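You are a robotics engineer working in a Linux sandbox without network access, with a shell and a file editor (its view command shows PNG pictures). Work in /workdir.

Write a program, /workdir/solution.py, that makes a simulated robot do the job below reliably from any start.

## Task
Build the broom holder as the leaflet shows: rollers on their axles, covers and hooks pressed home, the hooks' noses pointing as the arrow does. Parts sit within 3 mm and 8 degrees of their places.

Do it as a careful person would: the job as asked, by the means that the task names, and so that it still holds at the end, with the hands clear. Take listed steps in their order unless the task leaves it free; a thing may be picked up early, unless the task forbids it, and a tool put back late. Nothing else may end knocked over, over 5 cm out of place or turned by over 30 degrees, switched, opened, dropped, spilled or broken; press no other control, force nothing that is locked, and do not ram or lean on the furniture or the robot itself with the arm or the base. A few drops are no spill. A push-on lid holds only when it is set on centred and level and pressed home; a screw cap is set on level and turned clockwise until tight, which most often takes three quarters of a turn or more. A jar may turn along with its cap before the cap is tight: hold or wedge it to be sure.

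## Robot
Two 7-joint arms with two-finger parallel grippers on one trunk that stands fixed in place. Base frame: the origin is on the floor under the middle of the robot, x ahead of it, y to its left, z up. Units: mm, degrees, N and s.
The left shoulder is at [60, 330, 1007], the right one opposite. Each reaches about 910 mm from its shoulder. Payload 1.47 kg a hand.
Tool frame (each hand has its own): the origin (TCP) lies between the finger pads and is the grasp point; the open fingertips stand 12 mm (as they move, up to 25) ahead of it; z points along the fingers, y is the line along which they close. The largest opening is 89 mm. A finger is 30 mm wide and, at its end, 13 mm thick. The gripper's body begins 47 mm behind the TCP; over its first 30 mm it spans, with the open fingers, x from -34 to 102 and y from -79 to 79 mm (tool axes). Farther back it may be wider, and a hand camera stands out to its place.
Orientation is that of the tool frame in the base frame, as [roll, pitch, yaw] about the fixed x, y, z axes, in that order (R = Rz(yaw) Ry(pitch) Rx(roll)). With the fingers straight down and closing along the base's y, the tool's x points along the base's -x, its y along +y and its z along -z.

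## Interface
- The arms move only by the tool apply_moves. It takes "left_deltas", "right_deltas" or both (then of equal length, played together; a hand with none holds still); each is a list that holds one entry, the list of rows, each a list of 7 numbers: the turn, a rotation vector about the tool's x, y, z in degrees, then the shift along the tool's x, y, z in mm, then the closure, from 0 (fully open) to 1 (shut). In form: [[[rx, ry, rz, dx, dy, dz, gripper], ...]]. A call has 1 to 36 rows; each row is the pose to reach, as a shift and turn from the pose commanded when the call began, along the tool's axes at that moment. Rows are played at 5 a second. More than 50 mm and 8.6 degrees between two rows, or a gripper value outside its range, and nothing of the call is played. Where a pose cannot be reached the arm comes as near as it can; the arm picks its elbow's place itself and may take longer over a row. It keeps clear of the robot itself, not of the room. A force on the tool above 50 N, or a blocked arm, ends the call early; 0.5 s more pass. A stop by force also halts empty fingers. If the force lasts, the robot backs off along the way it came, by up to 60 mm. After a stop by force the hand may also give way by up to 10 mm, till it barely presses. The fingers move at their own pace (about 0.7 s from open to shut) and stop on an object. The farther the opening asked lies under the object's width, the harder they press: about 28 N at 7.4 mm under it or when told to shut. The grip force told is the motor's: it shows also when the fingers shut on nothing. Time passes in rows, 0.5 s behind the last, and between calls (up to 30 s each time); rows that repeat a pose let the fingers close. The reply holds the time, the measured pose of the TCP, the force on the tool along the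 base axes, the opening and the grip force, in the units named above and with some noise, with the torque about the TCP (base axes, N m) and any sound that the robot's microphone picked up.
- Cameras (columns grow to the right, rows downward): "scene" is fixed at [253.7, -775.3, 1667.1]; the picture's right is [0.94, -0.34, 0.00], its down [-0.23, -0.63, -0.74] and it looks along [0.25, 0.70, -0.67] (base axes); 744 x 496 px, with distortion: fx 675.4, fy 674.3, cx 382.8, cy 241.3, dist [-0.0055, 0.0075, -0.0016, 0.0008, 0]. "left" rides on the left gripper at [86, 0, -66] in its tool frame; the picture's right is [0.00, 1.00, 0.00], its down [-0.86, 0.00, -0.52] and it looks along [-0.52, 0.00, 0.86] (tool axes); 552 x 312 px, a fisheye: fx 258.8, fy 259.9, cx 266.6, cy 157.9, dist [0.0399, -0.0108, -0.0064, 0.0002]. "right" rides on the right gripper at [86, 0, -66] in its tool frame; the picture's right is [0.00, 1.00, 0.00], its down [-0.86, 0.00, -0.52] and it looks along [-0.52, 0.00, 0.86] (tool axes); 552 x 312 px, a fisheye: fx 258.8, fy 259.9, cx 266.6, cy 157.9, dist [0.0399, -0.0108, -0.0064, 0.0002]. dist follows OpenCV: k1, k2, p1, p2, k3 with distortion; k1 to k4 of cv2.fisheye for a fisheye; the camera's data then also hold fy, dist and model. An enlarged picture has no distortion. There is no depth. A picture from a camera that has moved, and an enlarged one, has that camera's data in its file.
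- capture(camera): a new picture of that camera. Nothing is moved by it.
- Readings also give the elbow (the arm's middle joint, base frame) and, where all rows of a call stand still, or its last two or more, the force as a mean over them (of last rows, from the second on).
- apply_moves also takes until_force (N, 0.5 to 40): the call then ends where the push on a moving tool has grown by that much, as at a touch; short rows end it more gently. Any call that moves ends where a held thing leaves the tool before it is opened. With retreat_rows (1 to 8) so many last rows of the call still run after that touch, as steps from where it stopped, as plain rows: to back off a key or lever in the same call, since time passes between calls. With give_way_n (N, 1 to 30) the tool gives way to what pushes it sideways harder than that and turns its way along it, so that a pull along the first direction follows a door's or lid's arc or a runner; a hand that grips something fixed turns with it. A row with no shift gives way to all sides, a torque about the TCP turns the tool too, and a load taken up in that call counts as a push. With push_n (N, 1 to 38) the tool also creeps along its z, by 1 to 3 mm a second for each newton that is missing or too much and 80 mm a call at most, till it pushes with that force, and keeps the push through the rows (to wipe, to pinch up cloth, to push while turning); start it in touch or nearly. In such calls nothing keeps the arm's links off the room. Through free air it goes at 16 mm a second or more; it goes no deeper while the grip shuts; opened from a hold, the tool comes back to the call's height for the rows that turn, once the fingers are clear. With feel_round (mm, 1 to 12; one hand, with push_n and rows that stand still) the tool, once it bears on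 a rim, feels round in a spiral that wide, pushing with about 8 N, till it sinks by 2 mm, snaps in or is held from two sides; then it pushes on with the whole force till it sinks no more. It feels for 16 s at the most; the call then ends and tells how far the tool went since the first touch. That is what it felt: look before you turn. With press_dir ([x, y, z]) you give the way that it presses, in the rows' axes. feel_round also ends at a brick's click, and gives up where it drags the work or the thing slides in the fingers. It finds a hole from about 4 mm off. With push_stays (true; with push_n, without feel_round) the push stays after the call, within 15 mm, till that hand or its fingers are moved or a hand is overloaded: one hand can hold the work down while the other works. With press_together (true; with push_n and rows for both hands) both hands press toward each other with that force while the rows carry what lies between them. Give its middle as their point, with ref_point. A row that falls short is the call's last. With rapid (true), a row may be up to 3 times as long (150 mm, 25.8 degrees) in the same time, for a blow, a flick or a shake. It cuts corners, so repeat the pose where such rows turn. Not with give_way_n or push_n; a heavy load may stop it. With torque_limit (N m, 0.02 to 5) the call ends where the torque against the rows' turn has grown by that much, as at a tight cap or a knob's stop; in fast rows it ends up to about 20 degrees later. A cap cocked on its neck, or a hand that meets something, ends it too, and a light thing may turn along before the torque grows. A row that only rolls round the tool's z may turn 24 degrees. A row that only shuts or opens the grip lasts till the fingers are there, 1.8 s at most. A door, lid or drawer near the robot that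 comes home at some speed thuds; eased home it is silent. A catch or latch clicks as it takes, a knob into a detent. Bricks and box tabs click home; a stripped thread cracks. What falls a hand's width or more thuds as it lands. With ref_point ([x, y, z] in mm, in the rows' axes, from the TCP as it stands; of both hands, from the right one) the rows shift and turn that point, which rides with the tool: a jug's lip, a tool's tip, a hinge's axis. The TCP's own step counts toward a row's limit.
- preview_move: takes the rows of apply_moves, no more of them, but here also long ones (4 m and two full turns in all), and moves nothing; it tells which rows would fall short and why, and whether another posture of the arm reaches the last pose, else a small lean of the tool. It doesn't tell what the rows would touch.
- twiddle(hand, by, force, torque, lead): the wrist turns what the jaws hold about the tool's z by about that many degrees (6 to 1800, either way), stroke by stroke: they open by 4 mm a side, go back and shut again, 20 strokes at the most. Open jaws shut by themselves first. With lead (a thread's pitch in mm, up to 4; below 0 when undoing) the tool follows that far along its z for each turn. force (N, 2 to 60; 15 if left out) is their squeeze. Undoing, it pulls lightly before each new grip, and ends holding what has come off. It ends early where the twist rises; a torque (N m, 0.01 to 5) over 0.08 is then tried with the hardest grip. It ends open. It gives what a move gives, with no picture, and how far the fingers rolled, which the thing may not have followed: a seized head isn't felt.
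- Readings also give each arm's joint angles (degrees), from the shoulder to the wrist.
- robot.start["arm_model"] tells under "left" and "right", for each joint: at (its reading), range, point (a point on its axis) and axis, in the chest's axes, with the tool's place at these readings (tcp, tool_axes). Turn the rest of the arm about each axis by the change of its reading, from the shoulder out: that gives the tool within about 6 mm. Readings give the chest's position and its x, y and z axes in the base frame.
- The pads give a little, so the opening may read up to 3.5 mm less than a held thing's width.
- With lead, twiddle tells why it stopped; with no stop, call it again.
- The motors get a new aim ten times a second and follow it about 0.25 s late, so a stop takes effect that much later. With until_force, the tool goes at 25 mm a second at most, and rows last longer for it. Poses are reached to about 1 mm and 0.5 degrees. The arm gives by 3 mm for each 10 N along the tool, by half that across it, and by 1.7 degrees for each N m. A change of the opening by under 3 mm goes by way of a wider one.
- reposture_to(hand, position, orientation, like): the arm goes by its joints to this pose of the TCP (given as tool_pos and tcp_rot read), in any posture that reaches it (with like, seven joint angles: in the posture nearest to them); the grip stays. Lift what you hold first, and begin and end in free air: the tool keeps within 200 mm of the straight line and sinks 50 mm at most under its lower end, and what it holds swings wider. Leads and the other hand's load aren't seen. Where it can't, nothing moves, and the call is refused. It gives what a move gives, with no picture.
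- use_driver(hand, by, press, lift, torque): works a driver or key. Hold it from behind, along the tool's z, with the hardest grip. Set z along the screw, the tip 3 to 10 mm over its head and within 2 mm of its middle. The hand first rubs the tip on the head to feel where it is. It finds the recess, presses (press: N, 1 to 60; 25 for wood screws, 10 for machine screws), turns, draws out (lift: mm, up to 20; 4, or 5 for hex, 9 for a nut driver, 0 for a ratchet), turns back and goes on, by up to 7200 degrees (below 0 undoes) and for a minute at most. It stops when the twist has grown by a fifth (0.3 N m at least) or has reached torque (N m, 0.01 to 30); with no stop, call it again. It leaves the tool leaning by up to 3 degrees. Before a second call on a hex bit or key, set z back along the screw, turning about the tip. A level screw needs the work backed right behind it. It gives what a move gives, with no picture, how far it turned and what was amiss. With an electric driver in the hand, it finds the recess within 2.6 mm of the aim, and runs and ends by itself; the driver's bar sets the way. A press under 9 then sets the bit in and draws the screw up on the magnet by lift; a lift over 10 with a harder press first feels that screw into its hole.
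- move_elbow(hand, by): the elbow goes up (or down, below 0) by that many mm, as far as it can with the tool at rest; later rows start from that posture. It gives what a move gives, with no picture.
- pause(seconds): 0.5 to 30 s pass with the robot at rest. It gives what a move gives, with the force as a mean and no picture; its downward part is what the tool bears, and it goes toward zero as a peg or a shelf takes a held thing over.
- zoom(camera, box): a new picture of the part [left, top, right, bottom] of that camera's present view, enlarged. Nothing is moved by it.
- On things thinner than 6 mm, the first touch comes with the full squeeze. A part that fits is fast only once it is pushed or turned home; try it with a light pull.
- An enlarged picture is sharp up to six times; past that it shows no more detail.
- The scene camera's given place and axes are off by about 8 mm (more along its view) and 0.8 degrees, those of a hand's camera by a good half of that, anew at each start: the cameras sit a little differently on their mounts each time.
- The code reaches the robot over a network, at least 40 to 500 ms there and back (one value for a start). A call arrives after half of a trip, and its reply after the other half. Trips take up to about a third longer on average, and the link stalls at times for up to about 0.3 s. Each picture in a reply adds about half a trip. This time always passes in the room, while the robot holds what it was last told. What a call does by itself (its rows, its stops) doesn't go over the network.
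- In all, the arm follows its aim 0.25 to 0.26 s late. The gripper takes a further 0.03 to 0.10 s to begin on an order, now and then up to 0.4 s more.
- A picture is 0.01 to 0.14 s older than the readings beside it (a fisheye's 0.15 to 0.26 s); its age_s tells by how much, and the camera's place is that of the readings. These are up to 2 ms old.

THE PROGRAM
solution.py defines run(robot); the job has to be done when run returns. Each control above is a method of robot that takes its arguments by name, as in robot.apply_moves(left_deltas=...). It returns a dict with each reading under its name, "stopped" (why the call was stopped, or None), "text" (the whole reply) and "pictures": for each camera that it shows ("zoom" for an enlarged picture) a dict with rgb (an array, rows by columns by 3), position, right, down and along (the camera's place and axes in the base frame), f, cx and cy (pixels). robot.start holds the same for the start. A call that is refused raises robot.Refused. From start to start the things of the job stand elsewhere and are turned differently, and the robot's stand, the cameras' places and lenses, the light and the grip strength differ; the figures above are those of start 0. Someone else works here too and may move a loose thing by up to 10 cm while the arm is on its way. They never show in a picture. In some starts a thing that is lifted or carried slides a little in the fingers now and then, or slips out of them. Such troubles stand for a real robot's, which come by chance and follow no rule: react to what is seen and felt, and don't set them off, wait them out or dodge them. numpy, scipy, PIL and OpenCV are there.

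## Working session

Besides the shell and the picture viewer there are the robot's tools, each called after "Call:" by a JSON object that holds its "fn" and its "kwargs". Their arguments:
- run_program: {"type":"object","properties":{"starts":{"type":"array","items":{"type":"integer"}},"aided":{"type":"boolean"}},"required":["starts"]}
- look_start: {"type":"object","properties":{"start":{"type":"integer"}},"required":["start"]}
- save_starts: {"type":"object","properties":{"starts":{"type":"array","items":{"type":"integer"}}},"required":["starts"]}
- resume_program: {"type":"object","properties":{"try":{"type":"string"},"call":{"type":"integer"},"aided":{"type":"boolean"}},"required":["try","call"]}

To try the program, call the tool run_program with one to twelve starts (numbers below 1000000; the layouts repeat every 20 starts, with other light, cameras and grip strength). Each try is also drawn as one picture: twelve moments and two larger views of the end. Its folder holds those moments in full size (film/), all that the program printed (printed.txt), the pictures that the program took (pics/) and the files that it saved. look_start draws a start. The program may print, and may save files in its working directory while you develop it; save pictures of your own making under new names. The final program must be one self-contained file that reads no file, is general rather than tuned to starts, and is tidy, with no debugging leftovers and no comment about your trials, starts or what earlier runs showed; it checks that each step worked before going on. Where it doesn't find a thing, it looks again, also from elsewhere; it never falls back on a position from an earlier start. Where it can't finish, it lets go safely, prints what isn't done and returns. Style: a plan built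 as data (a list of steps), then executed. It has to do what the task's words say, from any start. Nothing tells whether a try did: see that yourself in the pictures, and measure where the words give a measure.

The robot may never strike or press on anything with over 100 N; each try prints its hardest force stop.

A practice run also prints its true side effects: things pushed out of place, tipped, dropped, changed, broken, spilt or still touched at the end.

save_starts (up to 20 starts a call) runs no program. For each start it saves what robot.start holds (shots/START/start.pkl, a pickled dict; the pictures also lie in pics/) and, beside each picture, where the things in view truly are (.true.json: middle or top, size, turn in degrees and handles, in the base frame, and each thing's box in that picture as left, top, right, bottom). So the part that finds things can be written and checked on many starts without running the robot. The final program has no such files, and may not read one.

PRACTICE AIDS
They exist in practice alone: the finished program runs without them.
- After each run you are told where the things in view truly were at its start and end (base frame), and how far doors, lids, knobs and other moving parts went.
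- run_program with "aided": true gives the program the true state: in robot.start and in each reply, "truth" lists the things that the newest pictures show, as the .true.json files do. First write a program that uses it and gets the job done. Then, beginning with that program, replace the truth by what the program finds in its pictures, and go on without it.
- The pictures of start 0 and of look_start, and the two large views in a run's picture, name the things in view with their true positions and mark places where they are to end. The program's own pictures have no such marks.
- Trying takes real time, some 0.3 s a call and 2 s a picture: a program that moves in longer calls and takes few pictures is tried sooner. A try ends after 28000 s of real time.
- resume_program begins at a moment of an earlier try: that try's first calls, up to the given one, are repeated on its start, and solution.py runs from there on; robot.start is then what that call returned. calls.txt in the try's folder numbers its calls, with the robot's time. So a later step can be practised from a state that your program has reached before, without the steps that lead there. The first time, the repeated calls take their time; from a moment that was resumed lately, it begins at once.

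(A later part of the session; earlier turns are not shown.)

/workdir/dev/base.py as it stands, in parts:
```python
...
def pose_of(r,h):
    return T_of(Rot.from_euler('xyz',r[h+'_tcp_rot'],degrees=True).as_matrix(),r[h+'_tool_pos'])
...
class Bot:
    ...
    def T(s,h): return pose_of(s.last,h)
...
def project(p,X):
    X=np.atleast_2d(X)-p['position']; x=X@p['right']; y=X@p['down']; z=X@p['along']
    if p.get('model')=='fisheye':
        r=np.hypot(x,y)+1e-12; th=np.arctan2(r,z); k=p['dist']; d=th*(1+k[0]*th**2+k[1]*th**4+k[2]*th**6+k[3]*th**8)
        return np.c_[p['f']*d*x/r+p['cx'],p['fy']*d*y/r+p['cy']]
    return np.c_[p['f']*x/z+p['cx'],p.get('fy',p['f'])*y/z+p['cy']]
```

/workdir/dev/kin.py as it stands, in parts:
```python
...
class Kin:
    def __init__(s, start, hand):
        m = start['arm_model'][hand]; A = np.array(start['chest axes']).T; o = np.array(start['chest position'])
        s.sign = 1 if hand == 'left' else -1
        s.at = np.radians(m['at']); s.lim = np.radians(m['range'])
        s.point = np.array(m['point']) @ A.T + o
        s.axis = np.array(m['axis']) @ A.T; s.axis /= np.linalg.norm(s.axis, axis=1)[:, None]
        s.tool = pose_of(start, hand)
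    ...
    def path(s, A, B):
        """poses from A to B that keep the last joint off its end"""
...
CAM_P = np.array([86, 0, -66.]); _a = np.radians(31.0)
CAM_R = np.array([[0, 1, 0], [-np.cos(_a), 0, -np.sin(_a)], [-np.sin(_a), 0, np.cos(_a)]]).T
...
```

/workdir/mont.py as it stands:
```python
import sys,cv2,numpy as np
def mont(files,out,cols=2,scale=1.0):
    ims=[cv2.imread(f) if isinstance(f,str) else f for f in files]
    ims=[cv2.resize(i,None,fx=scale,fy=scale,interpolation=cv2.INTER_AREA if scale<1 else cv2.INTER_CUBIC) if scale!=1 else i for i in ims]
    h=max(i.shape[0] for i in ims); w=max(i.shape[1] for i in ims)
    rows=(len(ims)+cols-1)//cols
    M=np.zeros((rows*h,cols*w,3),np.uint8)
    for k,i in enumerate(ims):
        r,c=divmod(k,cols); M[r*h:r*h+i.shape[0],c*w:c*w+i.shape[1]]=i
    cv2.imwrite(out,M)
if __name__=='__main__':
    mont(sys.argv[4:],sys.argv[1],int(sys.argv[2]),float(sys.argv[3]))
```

```bash
cd /workdir; cd runs/005*; cut -c1-230 log.txt | grep -v zoom | head -70; ls z_*
```

```text
ik [-22. -32.   0. 141.  -0.  71.  68.] [0.]
move right 18 {} t 4.3 stop None p [399.4, -339.2, 1046.2] err [-0.2 -0.4  1.1] [-0.1 -0.1 -0. ] F [0.0, -0.3, 0.2] w 88.7 0.0 q [50.1, -37.4, -38.4, 128.6, -22.5, 82.9, -24.1] []
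move right 20 {} t 9.0 stop None p [350.2, -449.1, 1000.0] err [-0.9 -0.2  0. ] [ 0.2 -0.3 -0.2] F [0.5, 0.0, -0.2] w 88.7 0.1 q [8.0, -36.0, -24.7, 140.5, -14.5, 73.3, 81.6] []
ik [  47.   89.   12.   32.  -45.  142. -172.] [485.5]
ik [ 33.  33.  -0.  73.  -0.  74. 123.] [0.]
move left 18 {} t 13.4 stop None p [486.7, 35.3, 1033.9] err [ 0.2 -0.1 -0.6] [ 0.2 -0.  -0.3] F [0.9, -0.5, 0.2] w 88.8 0.1 q [35.7, 7.8, -1.0, 96.5, 0.0, 75.7, -10.0] []
move left 20 {} t 18.2 stop None p [588.1, -11.4, 960.7] err [-0.9 -1.9 -0.2] [0.1 0.  0.5] F [-0.1, 0.8, 0.0] w 88.8 0.0 q [44.9, 33.8, -17.7, 72.7, 10.1, 75.1, 116.9] []
ik [ 44.  26.  -0.  87. -22.  63.  83.] [0.]
move left 13 {} t 23.8 stop None p [552.4, -52.0, 955.4] err [0.2 0.3 0.9] [-0.1 -0.1 -0.1] F [-0.4, 0.2, 0.1] w 88.8 0.1 q [54.3, 26.5, -13.0, 87.4, -15.1, 61.5, 79.7] []
ik [ 35.   7.  -0. 120.  -5.  28.   9.] [0.]
move left 14 {} t 29.6 stop None p [538.6, -0.9, 951.7] err [0.4 0.5 0.1] [ 0.  -0.1 -0.1] F [0.9, -0.2, -0.7] w 88.8 0.1 q [38.0, 7.5, -3.0, 119.9, -3.8, 27.8, 8.2] []
ik [ 36.  39.  -0.  63.  -0.  78. -54.] [0.]
move left 14 {} t 35.5 stop None p [589.9, -49.0, 959.7] err [-0.5  0.1  0.8] [0.3 0.  0.2] F [-0.3, -0.6, 0.4] w 88.8 0.0 q [31.5, 38.6, 6.8, 63.8, -4.5, 77.5, -52.5] []
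ik [  36.   33.   -0.   72.   -0.   75. -114.] [0.]
move left 11 {} t 40.7 stop None p [573.6, -40.0, 962.3] err [-0.3 -0.5 -1.8] [ 0.2  0.3 -0.2] F [-0.8, 0.3, 0.0] w 88.8 0.0 q [25.3, 34.5, 15.5, 71.0, -8.6, 75.6, -109.5] []
ik [ 28.  -1.   2. 143.   1.  13. 172.] [32.8]
ik [ 19.   9.   0. 124.  35.  44.  84.] [0.]
move left 18 {} t 47.3 stop None p [542.3, 31.1, 924.4] err [-0.9 -0.5 -0.9] [ 0.2 -0.1  0.2] F [-0.5, -0.3, 1.3] w 88.8 0.1 q [26.5, 16.6, 1.8, 104.9, 13.1, 53.3, -9.3] []
move left 20 {} t 52.0 stop None p [511.9, 98.6, 883.6] err [-0.7 -0.1  2.1] [ 0.3 -0.1 -0.2] F [0.2, 0.1, 0.4] w 88.8 0.0 q [26.6, 9.1, -7.4, 124.0, 36.8, 44.7, 83.4] []
ik [ 36.  -2.  -0. 146. -58.  20.  88.] [0.]
move left 20 {} t 58.4 stop None p [434.5, 74.6, 857.3] err [-0.3 -0.6  1. ] [ 0.2  0.4 -0. ] F [0.0, -0.2, 0.7] w 88.8 0.1 q [32.7, -1.8, 3.3, 145.7, -59.3, 20.4, 89.7] []
ik [ 40.  29.  -0.  91. -19.  77. -43.] [0.]
move left 20 {} t 64.7 stop None p [511.5, 47.6, 886.6] err [-0.4  0.5 -1.4] [-0.4  0.1  0. ] F [-0.4, 0.2, -1.0] w 88.8 0.2 q [34.0, 29.2, 7.5, 90.8, -22.4, 78.6, -40.8] []
ik [ 41.  11.  -0. 120. -33.  50. -77.] [0.]
move left 12 {} t 69.4 stop None p [492.5, 58.0, 884.1] err [-0.4  0.3  1.4] [ 0.2 -0.1  0.1] F [-0.4, 0.2, 0.0] w 88.8 0.0 q [28.7, 11.7, 12.6, 120.0, -36.4, 50.3, -75.1] []
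ik [ 18.  -8.  -0. 150.  21.  14. 149.] [0.]
move left 21 {} t 75.9 stop None p [492.5, 124.1, 885.2] err [ 0.   0.3 -0. ] [ 0.1 -0.2  0.3] F [0.1, 0.2, 0.1] w 88.8 0.1 q [24.7, -0.6, 3.1, 138.0, -24.7, 27.7, 49.6] []
move left 24 {} t 81.4 stop None p [492.9, 194.7, 885.9] err [-0.   0.8  0.3] [-0.1 -0.4 -0. ] F [0.4, -0.2, 0.6] w 88.8 0.1 q [16.6, -7.6, 1.5, 149.8, 22.0, 13.8, 148.0] []
ik [  6.   5.   0. 127.  33.  50.  73.] [0.]
move left 14 {} t 86.5 stop None p [514.4, 206.7, 886.0] err [-0.3 -0.6  0.4] [ 0.   0.2 -0.2] F [-0.8, -0.4, -0.7] w 88.8 0.1 q [14.4, 5.3, -8.6, 127.3, 34.1, 50.1, 73.2] []
ik [ 17. -11.   0. 158. -60.  10.  75.] [0.]
move left 20 {} t 92.9 stop None p [437.4, 180.8, 859.6] err [ 0.2  0.2 -0.1] [-0.2 -0.1 -0. ] F [-0.1, -0.9, 0.0] w 88.8 0.1 q [-4.4, -13.0, 23.2, 159.5, -46.6, 6.0, 64.9] []
ik [ 30.  18.  -0. 108. -23.  69. -48.] [0.]
move left 20 {} t 99.2 stop None p [515.5, 155.1, 886.5] err [-0.4 -0.5 -0.2] [-0.  -0.1  0.2] F [0.0, 0.6, -0.3] w 88.8 0.1 q [13.3, 18.8, 19.1, 107.7, -28.7, 71.3, -44.5] []
ik [ 29.   1.  -0. 134. -36.  42. -85.] [0.]
move left 12 {} t 103.9 stop None p [495.0, 164.7, 887.4] err [-0.8  0.4 -0.9] [-0.1  0.1 -0.2] F [-0.2, 0.5, -0.3] w 88.8 0.1 q [7.4, 0.9, 21.3, 133.6, -36.4, 42.0, -84.4] []
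ik [  4. -16.  -0. 128.   0.  68. -86.] [0.]
move left 12 {} t 108.5 stop None p [448.8, 299.8, 1001.6] err [ 0.2  1.2 -1.6] [0.  0.  0.4] F [-0.1, -0.4, 0.6] w 88.8 0.0 q [-1.0, -16.5, 4.9, 128.1, 1.5, 68.4, -87.3] []
ik [ -23.  -32.   -0.  141.    0.   71. -113.] [0.]
move left 8 {} t 110.9 stop None p [352.4, 448.2, 1000.2] err [ 1.8 -2.4 -0.2] [ 0.1 -0.  -0.4] F [0.3, -0.3, -0.2] w 88.8 0.0 q [-10.8, -32.3, -9.3, 140.5, -5.2, 71.5, -106.7] []
ik [ 20.  84.  -9.  32.  34. 144. 172.] [430.9]
ik [ 28.  26.   0.  84.  -0.  71. 118.] [0.]
move right 16 {} t 114.9 stop None p [592.5, -51.0, 959.5] err [ 1.5 -2.5  1. ] [-0.2 -0.1  0.3] F [0.0, -0.8, 0.5] w 88.7 0.0 q [29.0, 26.3, -1.8, 82.9, 1.0, 70.9, 117.3] []
ik [ 40.  18.  -0.  99. -22.  58.  81.] [0.]
move right 13 {} t 120.5 stop None p [550.2, -7.8, 956.2] err [-1.4  0.7 -0.5] [-0.2  0.2  0. ] F [-0.6, -0.5, 0.1] w 88.7 0.1 q [36.4, 17.8, 3.8, 99.1, -23.8, 58.4, 81.7] []
ik [ 29.   2.   0. 127.   1.  26.  -1.] [0.]
move right 14 {} t 126.3 stop None p [539.7, -60.6, 953.5] err [ 1.3  1.4 -1.4] [-0.  -0.4 -0.2] F [0.5, -0.4, 0.1] w 88.7 0.0 q [21.1, 1.8, 8.2, 126.6, 0.0, 27.0, -0.8] []
ik [ 31.  30.  -0.  77.   0.  73. -59.] [0.]
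move right 14 {} t 132.2 stop None p [590.1, -9.4, 958.6] err [1.1 0.1 1.9] [-0.3  0.1 -0.1] F [0.8, 0.0, 0.4] w 88.7 0.1 q [20.9, 30.7, 14.3, 77.5, -7.7, 72.4, -54.5] []
ik [  31.   26.   -0.   84.    0.   71. -119.] [0.]
move right 11 {} t 137.4 stop None p [572.2, -22.2, 961.4] err [-0.2 -2.1 -0.9] [0.1 0.3 0.1] F [0.4, 0.0, 0.3] w 88.7 0.0 q [14.3, 27.0, 21.6, 83.6, -10.0, 71.5, -112.9] []
ik [ 17.  -8.  -0. 151.  23.  14. 145.] [0.]
move right 22 {} t 144.8 stop None p [529.4, -114.4, 921.6] err [-0.5 -0.3  0.1] [ 0.1  0.  -0.1] F [-0.5, -0.5, -0.9] w 88.7 0.0 q [18.8, 3.8, 5.6, 124.2, 1.6, 39.6, 23.0] []
move right 24 {} t 150.3 stop None p [488.5, -206.0, 882.2] err [-1.4  0.4  0.6] [0.3 0.1 0.2] F [0.6, -0.3, -0.1] w 88.7 0.0 q [11.1, -8.3, 6.0, 150.7, 24.6, 14.4, 144.8] []
ik [  4.   5.   0. 129.  33.  50.  72.] [0.]
move right 14 {} t 155.4 stop None p [508.5, -220.8, 881.8] err [0.8 1.5 0.1] [ 0.1 -0.2 -0.3] F [0.3, -0.4, -0.4] w 88.7 0.0 q [9.1, 4.5, -5.2, 128.9, 34.2, 50.0, 70.5] []
ik [ 34.  22.  -0. 106. -22.  68. 135.] [0.]
move right 9 {} t 159.5 stop None p [510.9, -124.4, 862.9] err [ 0.7 -0.9 -0.9] [ 0.1  0.1 -0. ] F [-0.1, 0.1, 0.8] w 88.7 0.0 q [34.0, 21.8, -0.7, 106.3, -22.3, 67.7, 134.7] []
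ik [ 14. -12.   1. 159. -63.   8.  75.] [0.]
move right 20 {} t 165.8 stop None p [432.4, -192.5, 854.8] err [-0.2 -1.5  0.5] [ 0.1 -0.3  0.2] F [0.2, 0.5, 1.0] w 88.7 0.0 q [18.2, -12.0, -2.9, 159.0, -62.9, 9.0, 75.8] []
ik [ 29.  16.  -0. 111. -24.  67. -49.] [0.]
move right 20 {} t 172.1 stop None p [509.8, -168.5, 883.3] err [-1.1 -0.2 -0.7] [ 0.1 -0.2  0.2] F [-0.3, -0.4, -0.1] w 88.7 0.0 q [36.1, 16.2, -7.3, 111.4, -21.6, 67.0, -49.9] []
ik [ 27.  -0.  -0. 136. -37.  40. -85.] [0.]
move right 12 {} t 176.8 stop None p [490.7, -177.1, 881.0] err [0.1 0.5 1.3] [-0.1 -0.  -0.4] F [0.4, 0.0, 0.6] w 88.7 0.2 q [32.7, -0.2, -5.5, 136.2, -37.4, 39.9, -84.9] []
ik [   5.   24.    0.  101.   15.   70. -142.] [0.]
move right 9 {} t 180.9 stop None p [557.0, -233.2, 868.2] err [ 0.6  0.2 -0.5] [-0.3 -0.1 -0.1] F [0.4, -1.1, -1.1] w 88.7 0.0 q [12.4, 23.7, -8.5, 101.6, 18.4, 70.4, -144.6] []
z_cov10.png
z_cov7.png
z_cov8.png
z_cov9.png
z_hook22.png
z_hook23.png
z_hook24.png
z_hook25.png
z_hook26.png
z_hook27.png
z_hook28.png
z_left_rail1.png
z_left_rail1a.png
z_left_rail1b.png
z_left_rail2.png
z_left_rail2a.png
z_left_rail2b.png
z_left_rail3.png
z_left_rail3a.png
z_left_rail3b.png
z_left_rail4.png
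z_left_rail4a.png
z_left_rail4b.png
z_left_rail5.png
z_left_rail5a.png
z_left_rail5b.png
z_right_rail17.png
z_right_rail17a.png
z_right_rail17b.png
z_right_rail18.png
z_right_rail18a.png
z_right_rail18b.png
z_right_rail19.png
z_right_rail19a.png
z_right_rail19b.png
z_right_rail20.png
z_right_rail20a.png
z_right_rail20b.png
z_right_rail21.png
z_right_rail21a.png
z_right_rail21b.png
z_rol11.png
z_rol12.png
z_rol13.png
z_rol14.png
z_rol15.png
```

```bash
cd /workdir/runs/005*; python3 /workdir/mont.py /tmp/a.png 4 0.7 z_hook2[2-8].png z_cov*.png z_rol13.png; python3 /workdir/mont.py /tmp/b.png 3 0.95 z_left_rail3.png z_left_rail3a.png z_left_rail3b.png z_right_rail17.png z_right_rail20a.png z_right_rail21b.png
```

```text
(no output)
```

View /tmp/a.png

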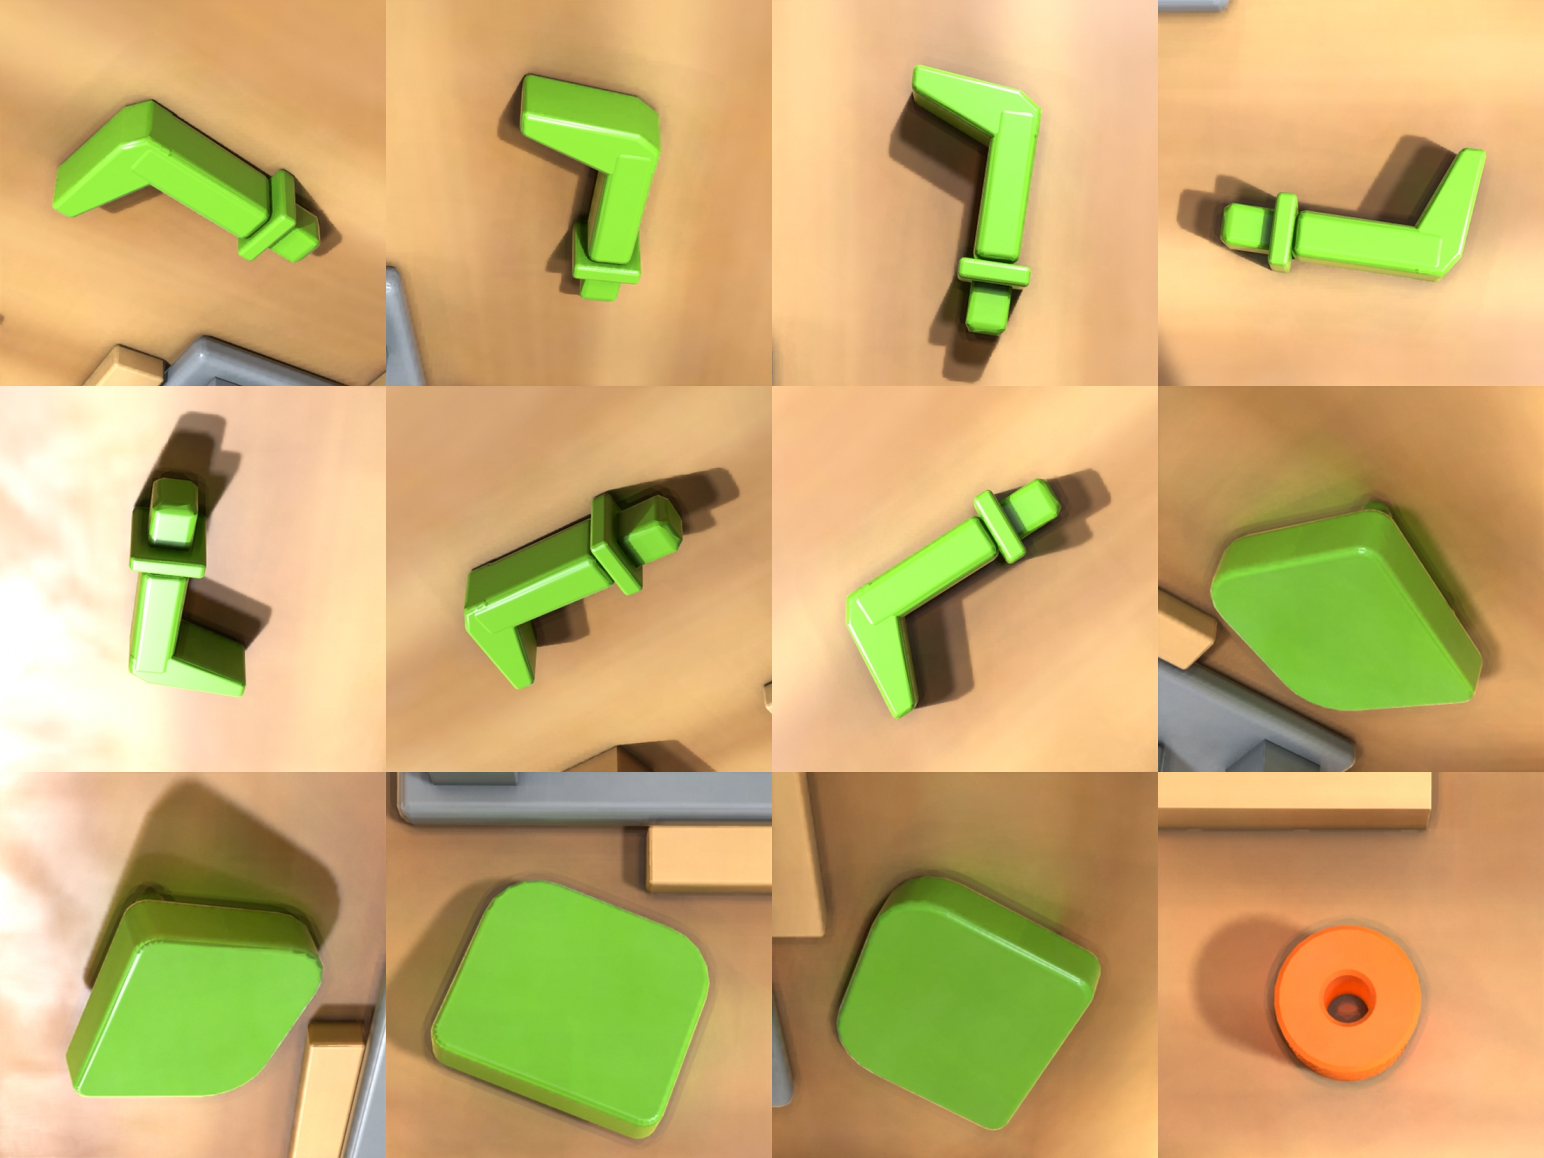

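View /tmp/b.png

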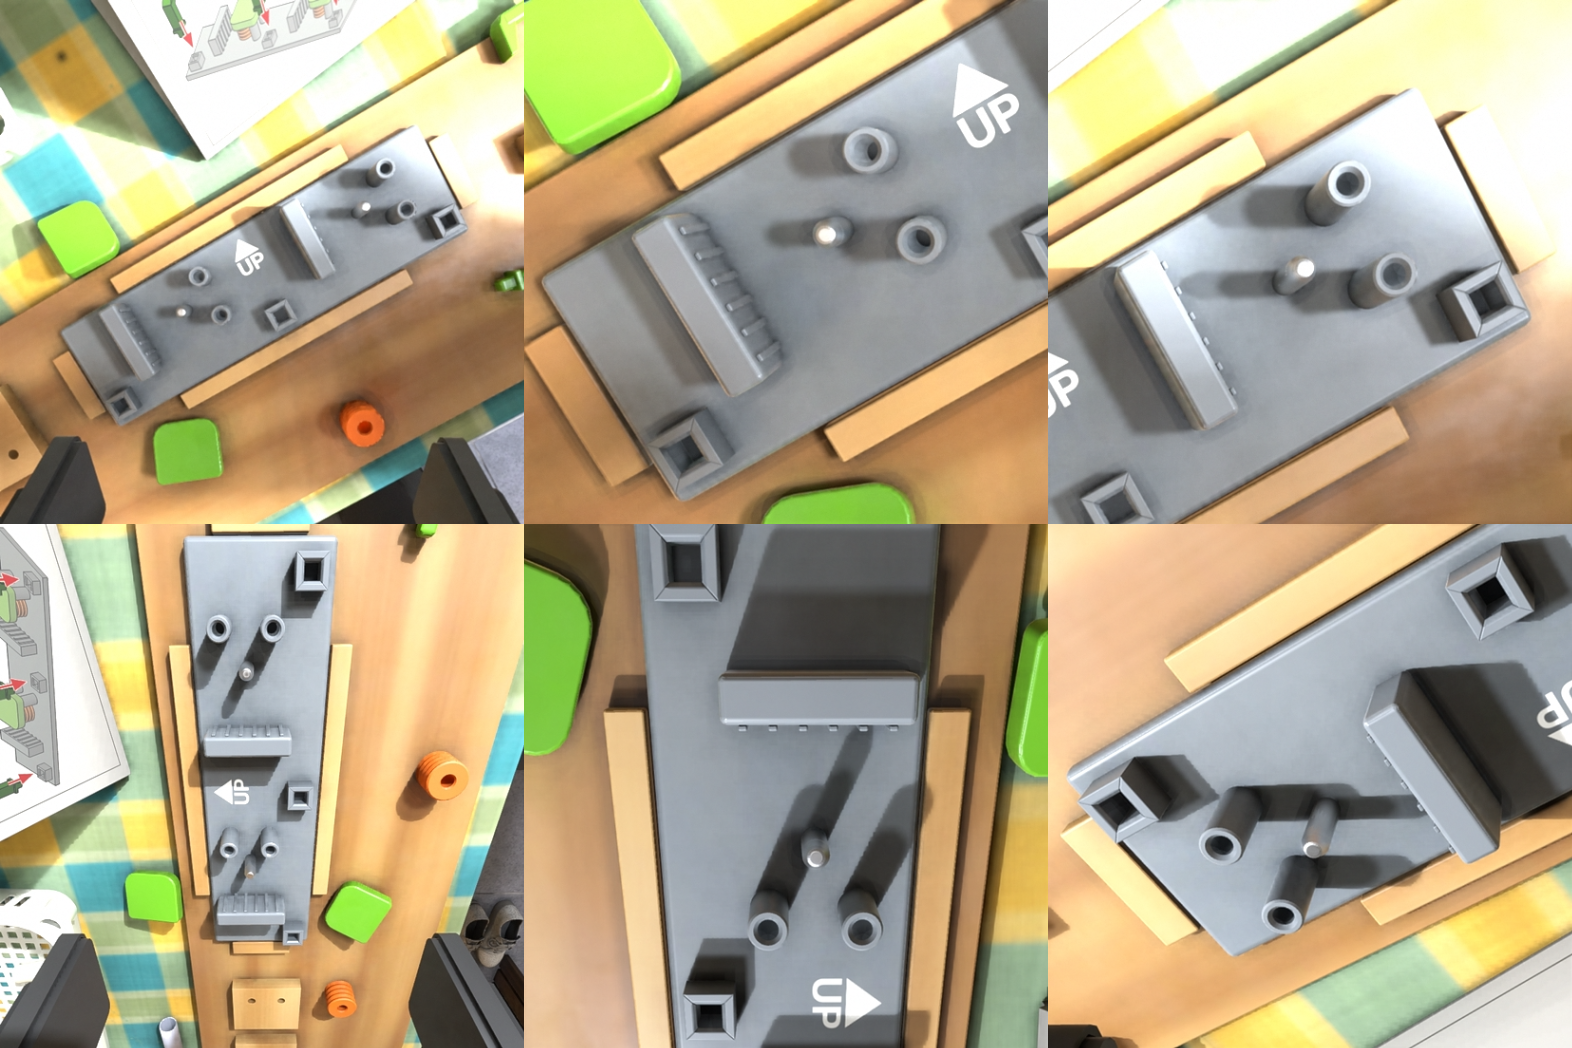

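```bash
cd /workdir; cat > dev/off.py <<'EOF'
import sys,glob; sys.path.insert(0,'/workdir')
exec(open('/workdir/dev/base.py').read()); exec(open('/workdir/dev/kin.py').read())
from mont import mont
def shots(run):
    L=pickle.load(open(glob.glob(f'/workdir/runs/{run}*/log.pkl')[0],'rb'))
    return {e['name']:e for k,e in L if k=='zoom'}
def ortho(p,x0,x1,y0,y1,z,s=5):
    ys=np.arange(y1,y0,-1/s); xs=np.arange(x1,x0,-1/s)
    Y,X=np.meshgrid(ys,xs); uv=project(p,np.c_[X.ravel(),Y.ravel(),np.full(X.size,z)]).astype(np.float32)
    return cv2.remap(p['rgb'],uv[:,0].reshape(X.shape),uv[:,1].reshape(X.shape),cv2.INTER_LINEAR)[...,::-1].copy()
EOF
python3 - <<'EOF'
exec(open('/workdir/dev/off.py').read())
S=shots('005')
for n in ['left_rail3','right_rail17','right_rail20a','left_rail1']:
    e=S[n]; T=pose_of(e['reading'],e['cam']); p=e['pic']
    print(n,T[:3,:3].T@(p['position']-T[:3,3]),T[:3,:3].T@p['along'],T[:3,:3].T@p['right'],p['f'])
ims=[]
for z in (770,791):
    a=ortho(S['right_rail19a']['pic'],540,640,-180,120,z); b=ortho(S['right_rail19b']['pic'],540,640,-180,120,z)
    im=np.maximum(a*(np.arange(a.shape[1])<750)[None,:,None],b*(np.arange(a.shape[1])>=750)[None,:,None]).astype(np.uint8).copy()
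    for v in range(-140,141,20):
        cv2.line(im,(750-v*5,0),(750-v*5,500),(0,0,255),1); cv2.putText(im,str(v),(752-v*5,12),0,0.45,(0,0,0))
    for u in range(-40,41,20):
        cv2.line(im,(0,250-u*5),(1500,250-u*5),(0,0,255),1); cv2.putText(im,str(u),(2,248-u*5),0,0.45,(0,0,0))
    ims.append(im)
cv2.imwrite('/tmp/a.png',np.vstack(ims))
EOF
```

```text
left_rail3 [ 8.69116864e+01  7.49934382e-02 -6.61567316e+01] [-0.51662078  0.00176608  0.8561703 ] [ 0.00123962  1.00005476 -0.00129881] 425.3
right_rail17 [ 85.68751576   0.48095043 -65.94837625] [-0.51548905  0.00141545  0.85701116] [ 1.12833886e-03  1.00001703e+00 -9.11270706e-04] 425.3
right_rail20a [ 87.32985235  -0.8413305  -65.70303685] [-5.18986948e-01  3.23171255e-05  8.54814662e-01] [0.00172058 1.00001678 0.00108737] 850.9
left_rail1 [ 86.00545192   0.13376422 -66.30033444] [-5.17933512e-01 -8.73387050e-05  8.55401455e-01] [7.26840114e-04 1.00003423e+00 5.54612742e-04] 427.2
```

View /tmp/a.png

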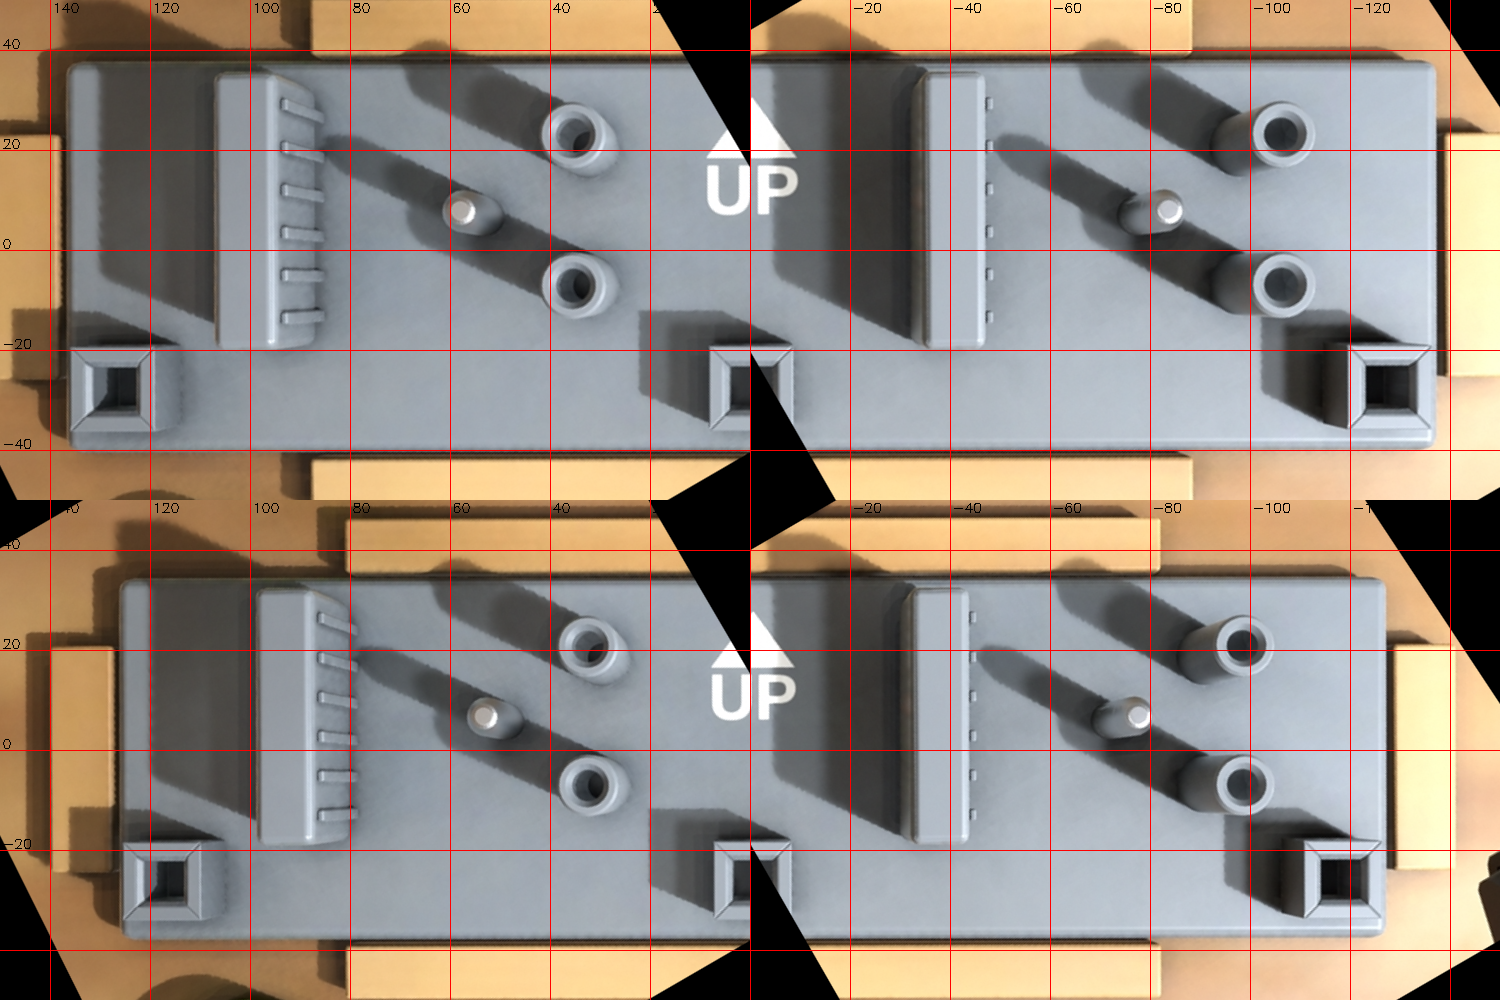

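```bash
cd /workdir; python3 - <<'EOF'
exec(open('/workdir/dev/off.py').read())
S=shots('005')
for n in ['left_rail2','left_rail3','right_rail19','right_rail20','right_rail21']:
    print(n,[ (S[n+k]['pic']['position']-S[n]['pic']['position']).round(1) for k in ('a','b')], np.array(S[n]['pic']['position'])-(pose_of(S[n]['reading'],S[n]['cam'])@[86,0,-66,1])[:3])
ims=[]
for n in ['right_rail19b','right_rail21b','right_rail17b','left_rail4b']:
    p=S[n]['pic']
    for X,r in [([590-27,-30-124,779],16),([590+8,-30-92,790],24)]:
        c=project(p,X)[0]; k=p['f']*r/np.linalg.norm(X-p['position'])
        M=np.array([[190/k,0,190-c[0]*190/k],[0,190/k,190-c[1]*190/k]])
        ims.append(cv2.warpAffine(p['rgb'][...,::-1],M,(380,380),flags=cv2.INTER_CUBIC))
mont(ims,'/tmp/a.png',4)
EOF
```

```text
left_rail2 [array([0., 0., 0.]), array([0., 0., 0.])] [ 0.53313209 -0.08776634  0.66843682]
left_rail3 [array([0., 0., 0.]), array([0., 0., 0.])] [ 0.62305642 -0.4432491   0.52601511]
right_rail19 [array([0., 0., 0.]), array([0., 0., 0.])] [-0.32255008  1.16380998 -0.20963993]
right_rail20 [array([ 0. ,  0. , -0.1]), array([ 0. ,  0. , -0.1])] [-0.83923682  1.33090132 -0.19818556]
right_rail21 [array([0., 0., 0.]), array([0., 0., 0.])] [-1.05474064  1.14431819 -0.34928766]
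```

View /tmp/a.png

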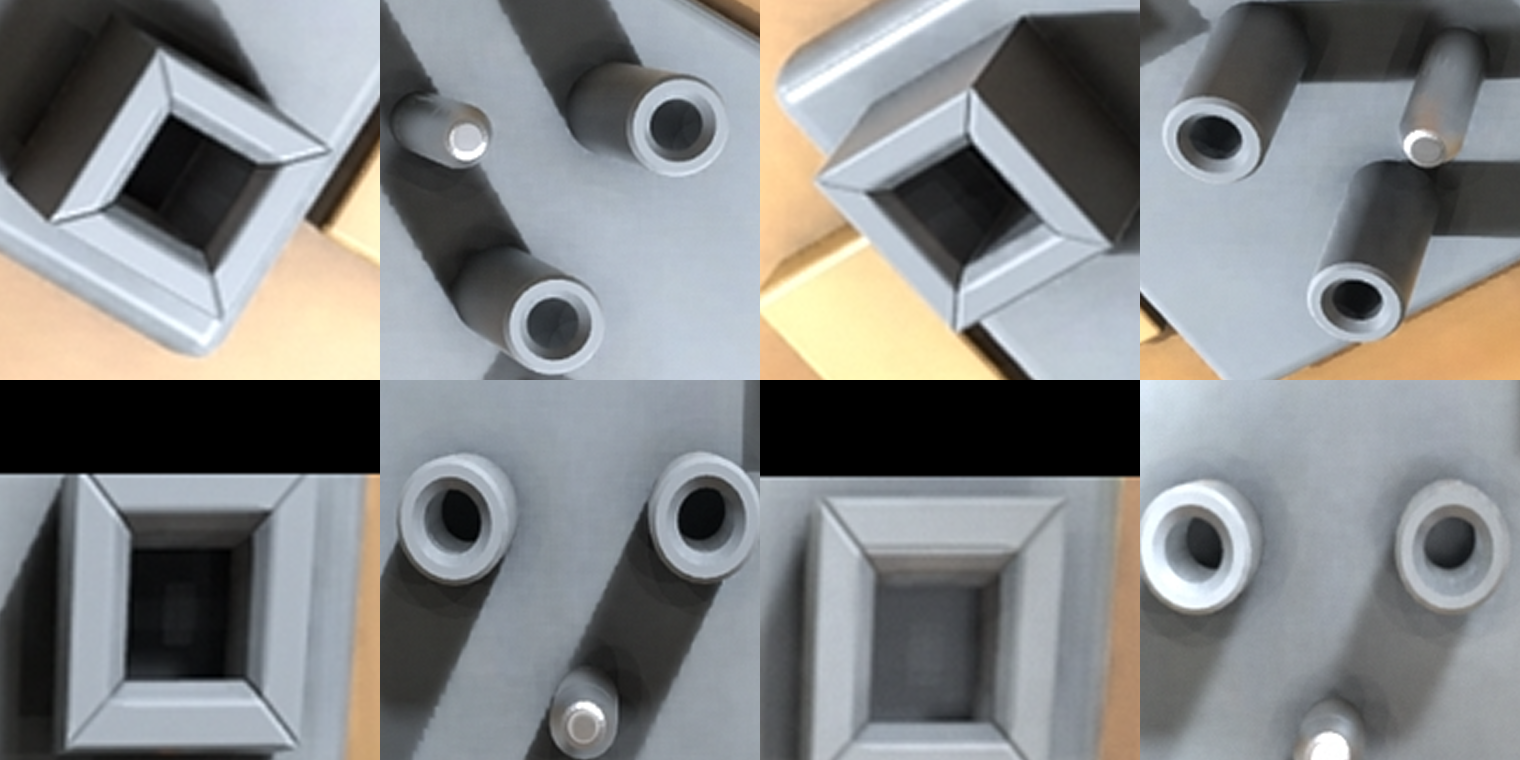

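```bash
cd /workdir; python3 - <<'EOF'
exec(open('/workdir/dev/off.py').read())
L=pickle.load(open(glob.glob('runs/005*/log.pkl')[0],'rb'))
np.set_printoptions(suppress=True,precision=2,linewidth=200)
lastmove=None
for k,e in L:
    if k=='move': lastmove=e; continue
    if e['name'][-1] in 'ab': continue
    h=e['cam']; p=e['pic']; Rc=np.c_[p['right'],p['down'],p['along']]; Tp=pose_of(e['reading'],h); Tm=pose_of(lastmove,h)
    print(e['name'], 'cam in pause frame',Tp[:3,:3].T@(p['position']-Tp[:3,3])-CAM_P, Rot.from_matrix(Tp[:3,:3].T@Rc@CAM_R.T).as_rotvec(degrees=True),'move in pause frame',Tp[:3,:3].T@(Tm[:3,3]-Tp[:3,3]),Rot.from_matrix(Tp[:3,:3].T@Tm[:3,:3]).as_rotvec(degrees=True))
for s in range(5):
    st=pickle.load(open(f'shots/{s}/start.pkl','rb'))
    for h in ('left','right'):
        p=st['pictures'][h]; Tp=pose_of(st,h); Rc=np.c_[p['right'],p['down'],p['along']]
        print(s,h,Tp[:3,:3].T@(p['position']-Tp[:3,3])-CAM_P, Rot.from_matrix(Tp[:3,:3].T@Rc@CAM_R.T).as_rotvec(degrees=True),p['f'],p['fy'],p['cx'],p['cy'])
EOF
```

```text
left_rail1 cam in pause frame [ 0.01  0.13 -0.3 ] [ 0.03 -0.2  -0.04] move in pause frame [0.  0.1 0.1] [0. 0. 0.]
left_rail2 cam in pause frame [ 0.62  0.34 -0.49] [-0.03 -0.16 -0.12] move in pause frame [-0.09  0.04 -0.14] [0. 0. 0.]
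left_rail3 cam in pause frame [ 0.91  0.07 -0.16] [-0.08 -0.11 -0.07] move in pause frame [-0.11  0.19 -0.05] [-0.04 -0.    0.09]
left_rail4 cam in pause frame [ 0.7  -0.35 -0.6 ] [-0.05 -0.03 -0.07] move in pause frame [0. 0. 0.] [0. 0. 0.]
left_rail5 cam in pause frame [ 0.27 -0.55 -0.35] [ 0.01 -0.06 -0.1 ] move in pause frame [ 0.  -0.  -0.1] [0. 0. 0.]
cov7 cam in pause frame [ 0.29  0.12 -0.15] [-0.04 -0.24 -0.07] move in pause frame [0.22 0.   0.01] [-0.04 -0.   -0.09]
cov8 cam in pause frame [ 0.59  0.54 -0.18] [-0.05 -0.13 -0.08] move in pause frame [-0.14 -0.    0.04] [-0.05  0.    0.09]
cov9 cam in pause frame [ 0.62  0.13 -0.34] [-0.07 -0.04  0.01] move in pause frame [ 0.09 -0.1  -0.04] [-0.06 -0.    0.09]
cov10 cam in pause frame [ 0.43 -0.08 -0.55] [ 0.03 -0.04 -0.09] move in pause frame [0.05 0.14 0.08] [0. 0. 0.]
rol11 cam in pause frame [-0.14 -0.42 -0.12] [ 0.01 -0.2  -0.09] move in pause frame [0. 0. 0.] [0. 0. 0.]
rol12 cam in pause frame [-0.3   0.14 -0.04] [ 0.01 -0.22 -0.04] move in pause frame [0.04 0.   0.09] [0.04 0.   0.09]
rol13 cam in pause frame [ 0.73  0.32 -0.17] [-0.03 -0.17 -0.07] move in pause frame [0. 0. 0.] [ 0.05 -0.    0.09]
rol14 cam in pause frame [ 0.7  -0.06 -0.45] [-0.04 -0.05 -0.08] move in pause frame [-0.  -0.1 -0. ] [0. 0. 0.]
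rol15 cam in pause frame [ 0.31 -0.55 -0.41] [ 0.04 -0.04 -0.11] move in pause frame [-0.09  0.22 -0.07] [0. 0. 0.]
right_rail17 cam in pause frame [-0.31  0.48  0.05] [-0.06 -0.03 -0.06] move in pause frame [-0.  -0.2 -0.3] [0. 0. 0.]
right_rail18 cam in pause frame [-0.4  -0.6  -0.32] [-0.11 -0.13 -0.04] move in pause frame [-0.08  0.05 -0.03] [-0.1 -0.   0. ]
right_rail19 cam in pause frame [ 0.19 -1.17  0.32] [-0.01 -0.21 -0.09] move in pause frame [ 0.07  0.14 -0.08] [ 0.04  0.   -0.09]
right_rail20 cam in pause frame [ 1.33 -0.84  0.2 ] [ 0.06 -0.27 -0.1 ] move in pause frame [-0.  -0.   0.2] [ 0.1 -0.1 -0.1]
right_rail21 cam in pause frame [1.48 0.46 0.36] [ 0.11 -0.19 -0.04] move in pause frame [ 0.22 -0.01  0.  ] [0. 0. 0.]
hook22 cam in pause frame [0.83 1.14 0.11] [ 0.04 -0.05 -0.05] move in pause frame [ 0.08  0.05 -0.04] [0.04 0.   0.09]
hook23 cam in pause frame [-0.34  0.42  0.49] [-0.02 -0.03 -0.06] move in pause frame [ 0.09 -0.1  -0.04] [0. 0. 0.]
hook24 cam in pause frame [-0.6   0.69  0.23] [ 0.05 -0.03 -0.09] move in pause frame [0. 0. 0.] [-0.   0.1 -0. ]
hook25 cam in pause frame [-0.28 -0.38 -0.11] [-0.08 -0.17 -0.04] move in pause frame [ 0.05 -0.   -0.09] [0. 0. 0.]
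hook26 cam in pause frame [ 1.37 -0.77 -0.09] [ 0.01 -0.23 -0.06] move in pause frame [0.04 0.1  0.09] [0. 0. 0.]
hook27 cam in pause frame [1.58 0.36 0.  ] [ 0.04 -0.18 -0.11] move in pause frame [ 0.1  -0.14  0.18] [ 0.06 -0.   -0.09]
hook28 cam in pause frame [1.26 0.54 0.49] [ 0.05 -0.15  0.03] move in pause frame [-0.17 -0.01  0.05] [-0.03  0.1   0.09]
0 left [ 0.6  0.2 -0.3] [ 0.11 -0.06  0.  ] 258.8 259.9 266.6 157.9
0 right [-0.4 -0.2  0.1] [ 0.12 -0.09 -0.02] 258.8 259.9 266.6 157.9
1 left [ 0.8  0.1 -0.3] [-0.05 -0.05  0.13] 258.8 259.9 266.6 157.9
1 right [-0.3 -0.3  0.1] [-0.05 -0.06  0.14] 258.8 259.9 266.6 157.9
2 left [ 0.1  0.2 -0.1] [-0.04 -0.2   0.02] 258.8 259.9 266.6 157.9
2 right [ 1.3 -0.3  0.5] [-0.03 -0.19  0.03] 258.8 259.9 266.6 157.9
3 left [ 0.5 -0.1 -0.4] [-0.12 -0.13  0.04] 258.8 259.9 266.6 157.9
3 right [0.6 0.7 0.2] [-0.12 -0.14  0.04] 258.8 259.9 266.6 157.9
4 left [ 0.   0.4 -0.4] [ 0.04 -0.14 -0.  ] 258.8 259.9 266.6 157.9
4 right [ 0.7 -0.7  0.1] [ 0.03 -0.14 -0.  ] 258.8 259.9 266.6 157.9
```

```bash
cd /workdir; cat > dev/ba1.py <<'EOF'
exec(open('/workdir/dev/off.py').read())
from scipy.optimize import least_squares
from scipy.ndimage import map_coordinates
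np.set_printoptions(suppress=True,precision=2,linewidth=200)
def ring(r,z,n=32):
    a=np.arange(n)*2*np.pi/n
    return np.c_[r*np.cos(a),r*np.sin(a),np.full(n,z)],np.c_[-np.sin(a),np.cos(a),np.zeros(n)]
def poly(V,z,n=8):
    V=np.array(V,float); P=[];D=[]
    for a,b in zip(V,np.roll(V,-1,0)):
        for u in np.linspace(.15,.85,n): P.append([*(a+u*(b-a)),z]); D.append([*((b-a)/np.linalg.norm(b-a)),0])
    return np.array(P),np.array(D)
def sq(h,z): return poly([[h,h],[-h,h],[-h,-h],[h,-h]],z)
def cat(*a): return np.vstack([x[0] for x in a]),np.vstack([x[1] for x in a])
TUBE=cat(ring(5.8,0),ring(4.5,0),ring(3.2,-1.3)); SQ=cat(sq(8.2,0),sq(4.3,-1.2)); AX=cat(ring(2.2,0)); TRI=poly([[8,0],[-4,9],[-4,-9]],0,16)
F={'t0':(TUBE,[22.5,33,32]),'t1':(TUBE,[-6.5,33,32]),'t2':(TUBE,[22.5,-100,32]),'t3':(TUBE,[-6.5,-100,32]),
   'a0':(AX,[8,54,30]),'a1':(AX,[8,-79,30]),'s0':(SQ,[-27,124,17]),'s1':(SQ,[-27,0,17]),'s2':(SQ,[-27,-124,17]),'tri':(TRI,[24,0,8])}
def grads(p):
    if 'g' not in p:
        I=cv2.GaussianBlur(p['rgb'].astype(np.float32).mean(2),(0,0),0.6)
        p['g']=(cv2.Sobel(I,cv2.CV_32F,1,0)/8,cv2.Sobel(I,cv2.CV_32F,0,1)/8)
    return p['g']
def match(cam,p,P,D,R):
    uv=project(cam,P); t=project(cam,P+.1*D)-uv; t/=np.linalg.norm(t,axis=1)[:,None]; gx,gy=grads(p)
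    if uv.min()<3 or uv.max()>548: return None
    c=np.zeros(2)
    for rad,st in ((R,1.),(1,.25),(.25,.05)):
        g=np.arange(-rad,rad+1e-6,st); O=np.stack(np.meshgrid(g,g),-1).reshape(-1,2)+c
        X=(uv[None]+O[:,None]); co=[X[...,1],X[...,0]]; o=1 if st==1 else 3
        s=np.abs(map_coordinates(gx,co,order=o)*t[:,1]-map_coordinates(gy,co,order=o)*t[:,0])
        s=np.sqrt(s+1).mean(1); c=O[s.argmax()]
    return c,s.max()
def camof(e,x,mode):
    p=e['pic']; R=np.c_[p['right'],p['down'],p['along']]; R=Rot.from_matrix(R).as_matrix(); o=p['position']
    if mode=='tool':
        T=pose_of(e['reading'],e['cam']); R=T[:3,:3]@CAM_R; o=T[:3,3]+T[:3,:3]@CAM_P
    o=o+R@x[:3]; R=R@Rot.from_rotvec(x[3:6],degrees=True).as_matrix()
    k=1+x[6]/100
    return dict(position=o,right=R[:,0],down=R[:,1],along=R[:,2],f=p['f']*k,cx=p['cx'],cy=p['cy'])
if __name__=='__main__':
    S={k:v for k,v in shots('005').items() if 'rail' in k}; O=np.array([590,-30,762.])
    names=list(F); X0=np.array([F[n][1] for n in names],float); X=X0.copy(); C={'left':np.zeros(7),'right':np.zeros(7)}
    for it,Rmm in enumerate([6,3,1.5]):
        obs=[]
        for k,e in S.items():
            cam=camof(e,C[e['cam']],'cam')
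            for i,n in enumerate(names):
                P,D=F[n][0]; m=match(cam,e['pic'],P+X[i]+O,D,int(Rmm*cam['f']/270)+1)
                if m: obs.append((k,i,project(cam,X[i]+O)[0]+m[0],m[1]))
        for mode in (['cam'] if it<2 else ['tool','cam']):
            def res(x,raw=False):
                Cs={'left':x[:7],'right':x[7:14]}; Xs=x[14:].reshape(-1,3)
                cams={k:camof(e,Cs[e['cam']],mode) for k,e in S.items()}
                r=np.array([(project(cams[k],Xs[i]+O)[0]-uv)*270/cams[k]['f'] for k,i,uv,_ in obs])
                if raw: return r
                return np.r_[r.ravel(),x[[6,13]]*.3]
            s=least_squares(res,np.r_[C['left'],C['right'],X.ravel()],loss='cauchy',f_scale=.3); r=res(s.x,True)
            print(mode,len(obs),'median',np.median(np.linalg.norm(r,axis=1)),s.x[:7],s.x[7:14])
        C={'left':s.x[:7],'right':s.x[7:14]}; X=s.x[14:].reshape(-1,3)
    for n,x in zip(names,X): print(n,x)
    for k in S:
        m=[j for j,o in enumerate(obs) if o[0]==k]; print(k,len(m),np.median(r[m],0),np.median(np.linalg.norm(r[m]-np.median(r[m],0),axis=1)).round(2),end=' | ')
    pickle.dump((C,dict(zip(names,X))),open('/tmp/ba1.pkl','wb'))
EOF
time python3 dev/ba1.py
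```

```text
cam 194 median 0.4771394537316068 [ 4.73  2.32  2.31  1.5  -1.08  0.99 -3.81] [  0.36   2.06 -14.09   0.12  -0.26   1.16   0.25]
cam 194 median 0.39491125994286214 [  1.16   3.04 -54.02   0.39  -0.03  -0.68  -2.35] [  0.43   7.29 -67.05  -0.22   0.08  -0.52   0.03]
tool 201 median 0.4457632835662228 [ 0.09 -5.5  -0.78  0.3   0.19 -0.41  2.65] [-0.83  0.5  -5.14  0.22  0.15 -0.15  3.08]
cam 201 median 0.8811783794355499 [  2.98   2.12 -24.18   1.05  -0.65   1.36  -0.34] [ -0.97   5.45 -32.76   0.35   0.02   1.46   0.8 ]
t0 [24.37 34.09 33.27]
t1 [-5.55 35.52 33.28]
t2 [  21.   -109.74   32.28]
t3 [  -9.79 -109.12   31.46]
a0 [ 9.78 58.07 30.02]
a1 [  5.74 -86.84  31.75]
s0 [-26.12 138.79  16.83]
s1 [-27.58   1.94  20.35]
s2 [ -31.14 -134.79   18.7 ]
tri [25.21 -2.63  5.4 ]
left_rail1 10 [-0.09 -0.35] 0.65 | left_rail1a 5 [-0.47 -0.08] 1.99 | left_rail1b 6 [-0.56 -0.14] 0.6 | left_rail2 10 [-0.06 -0.22] 0.7 | left_rail2a 4 [-0.44 -0.17] 0.53 | left_rail2b 5 [ 0.25 -0.14] 0.45 | left_rail3 10 [-0.06  0.17] 0.48 | left_rail3a 5 [-0.11  0.16] 1.09 | left_rail3b 4 [-0.01  0.06] 0.56 | left_rail4 10 [ 0.69 -0.04] 0.6 | left_rail4a 6 [0.32 0.07] 0.63 | left_rail4b 5 [-0.1   0.11] 0.3 | left_rail5 10 [0.77 0.1 ] 0.86 | left_rail5a 5 [ 0.41 -0.36] 0.54 | left_rail5b 5 [ 0.47 -0.13] 0.47 | right_rail17 10 [-0.92 -0.03] 0.52 | right_rail17a 4 [-1.1  -0.64] 0.45 | right_rail17b 6 [-0.06 -0.21] 0.55 | right_rail18 10 [ 0.06 -0.04] 0.43 | right_rail18a 5 [ 0.24 -0.07] 1.45 | right_rail18b 5 [ 0.02 -0.37] 0.32 | right_rail19 10 [0.18 0.07] 0.35 | right_rail19a 5 [0.23 0.14] 0.7 | right_rail19b 5 [-0.01  0.05] 0.59 | right_rail20 10 [0.02 0.11] 0.74 | right_rail20a 6 [-0.31  0.93] 1.36 | right_rail20b 5 [-0.36 -0.08] 0.43 | right_rail21 10 [-0.79  0.44] 0.66 | right_rail21a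 5 [-0.58  0.48] 1.54 | right_rail21b 5 [-0.84  0.86] 1.14 | 
real	3m20.046s
user	3m30.289s
sys	0m0.371s
```

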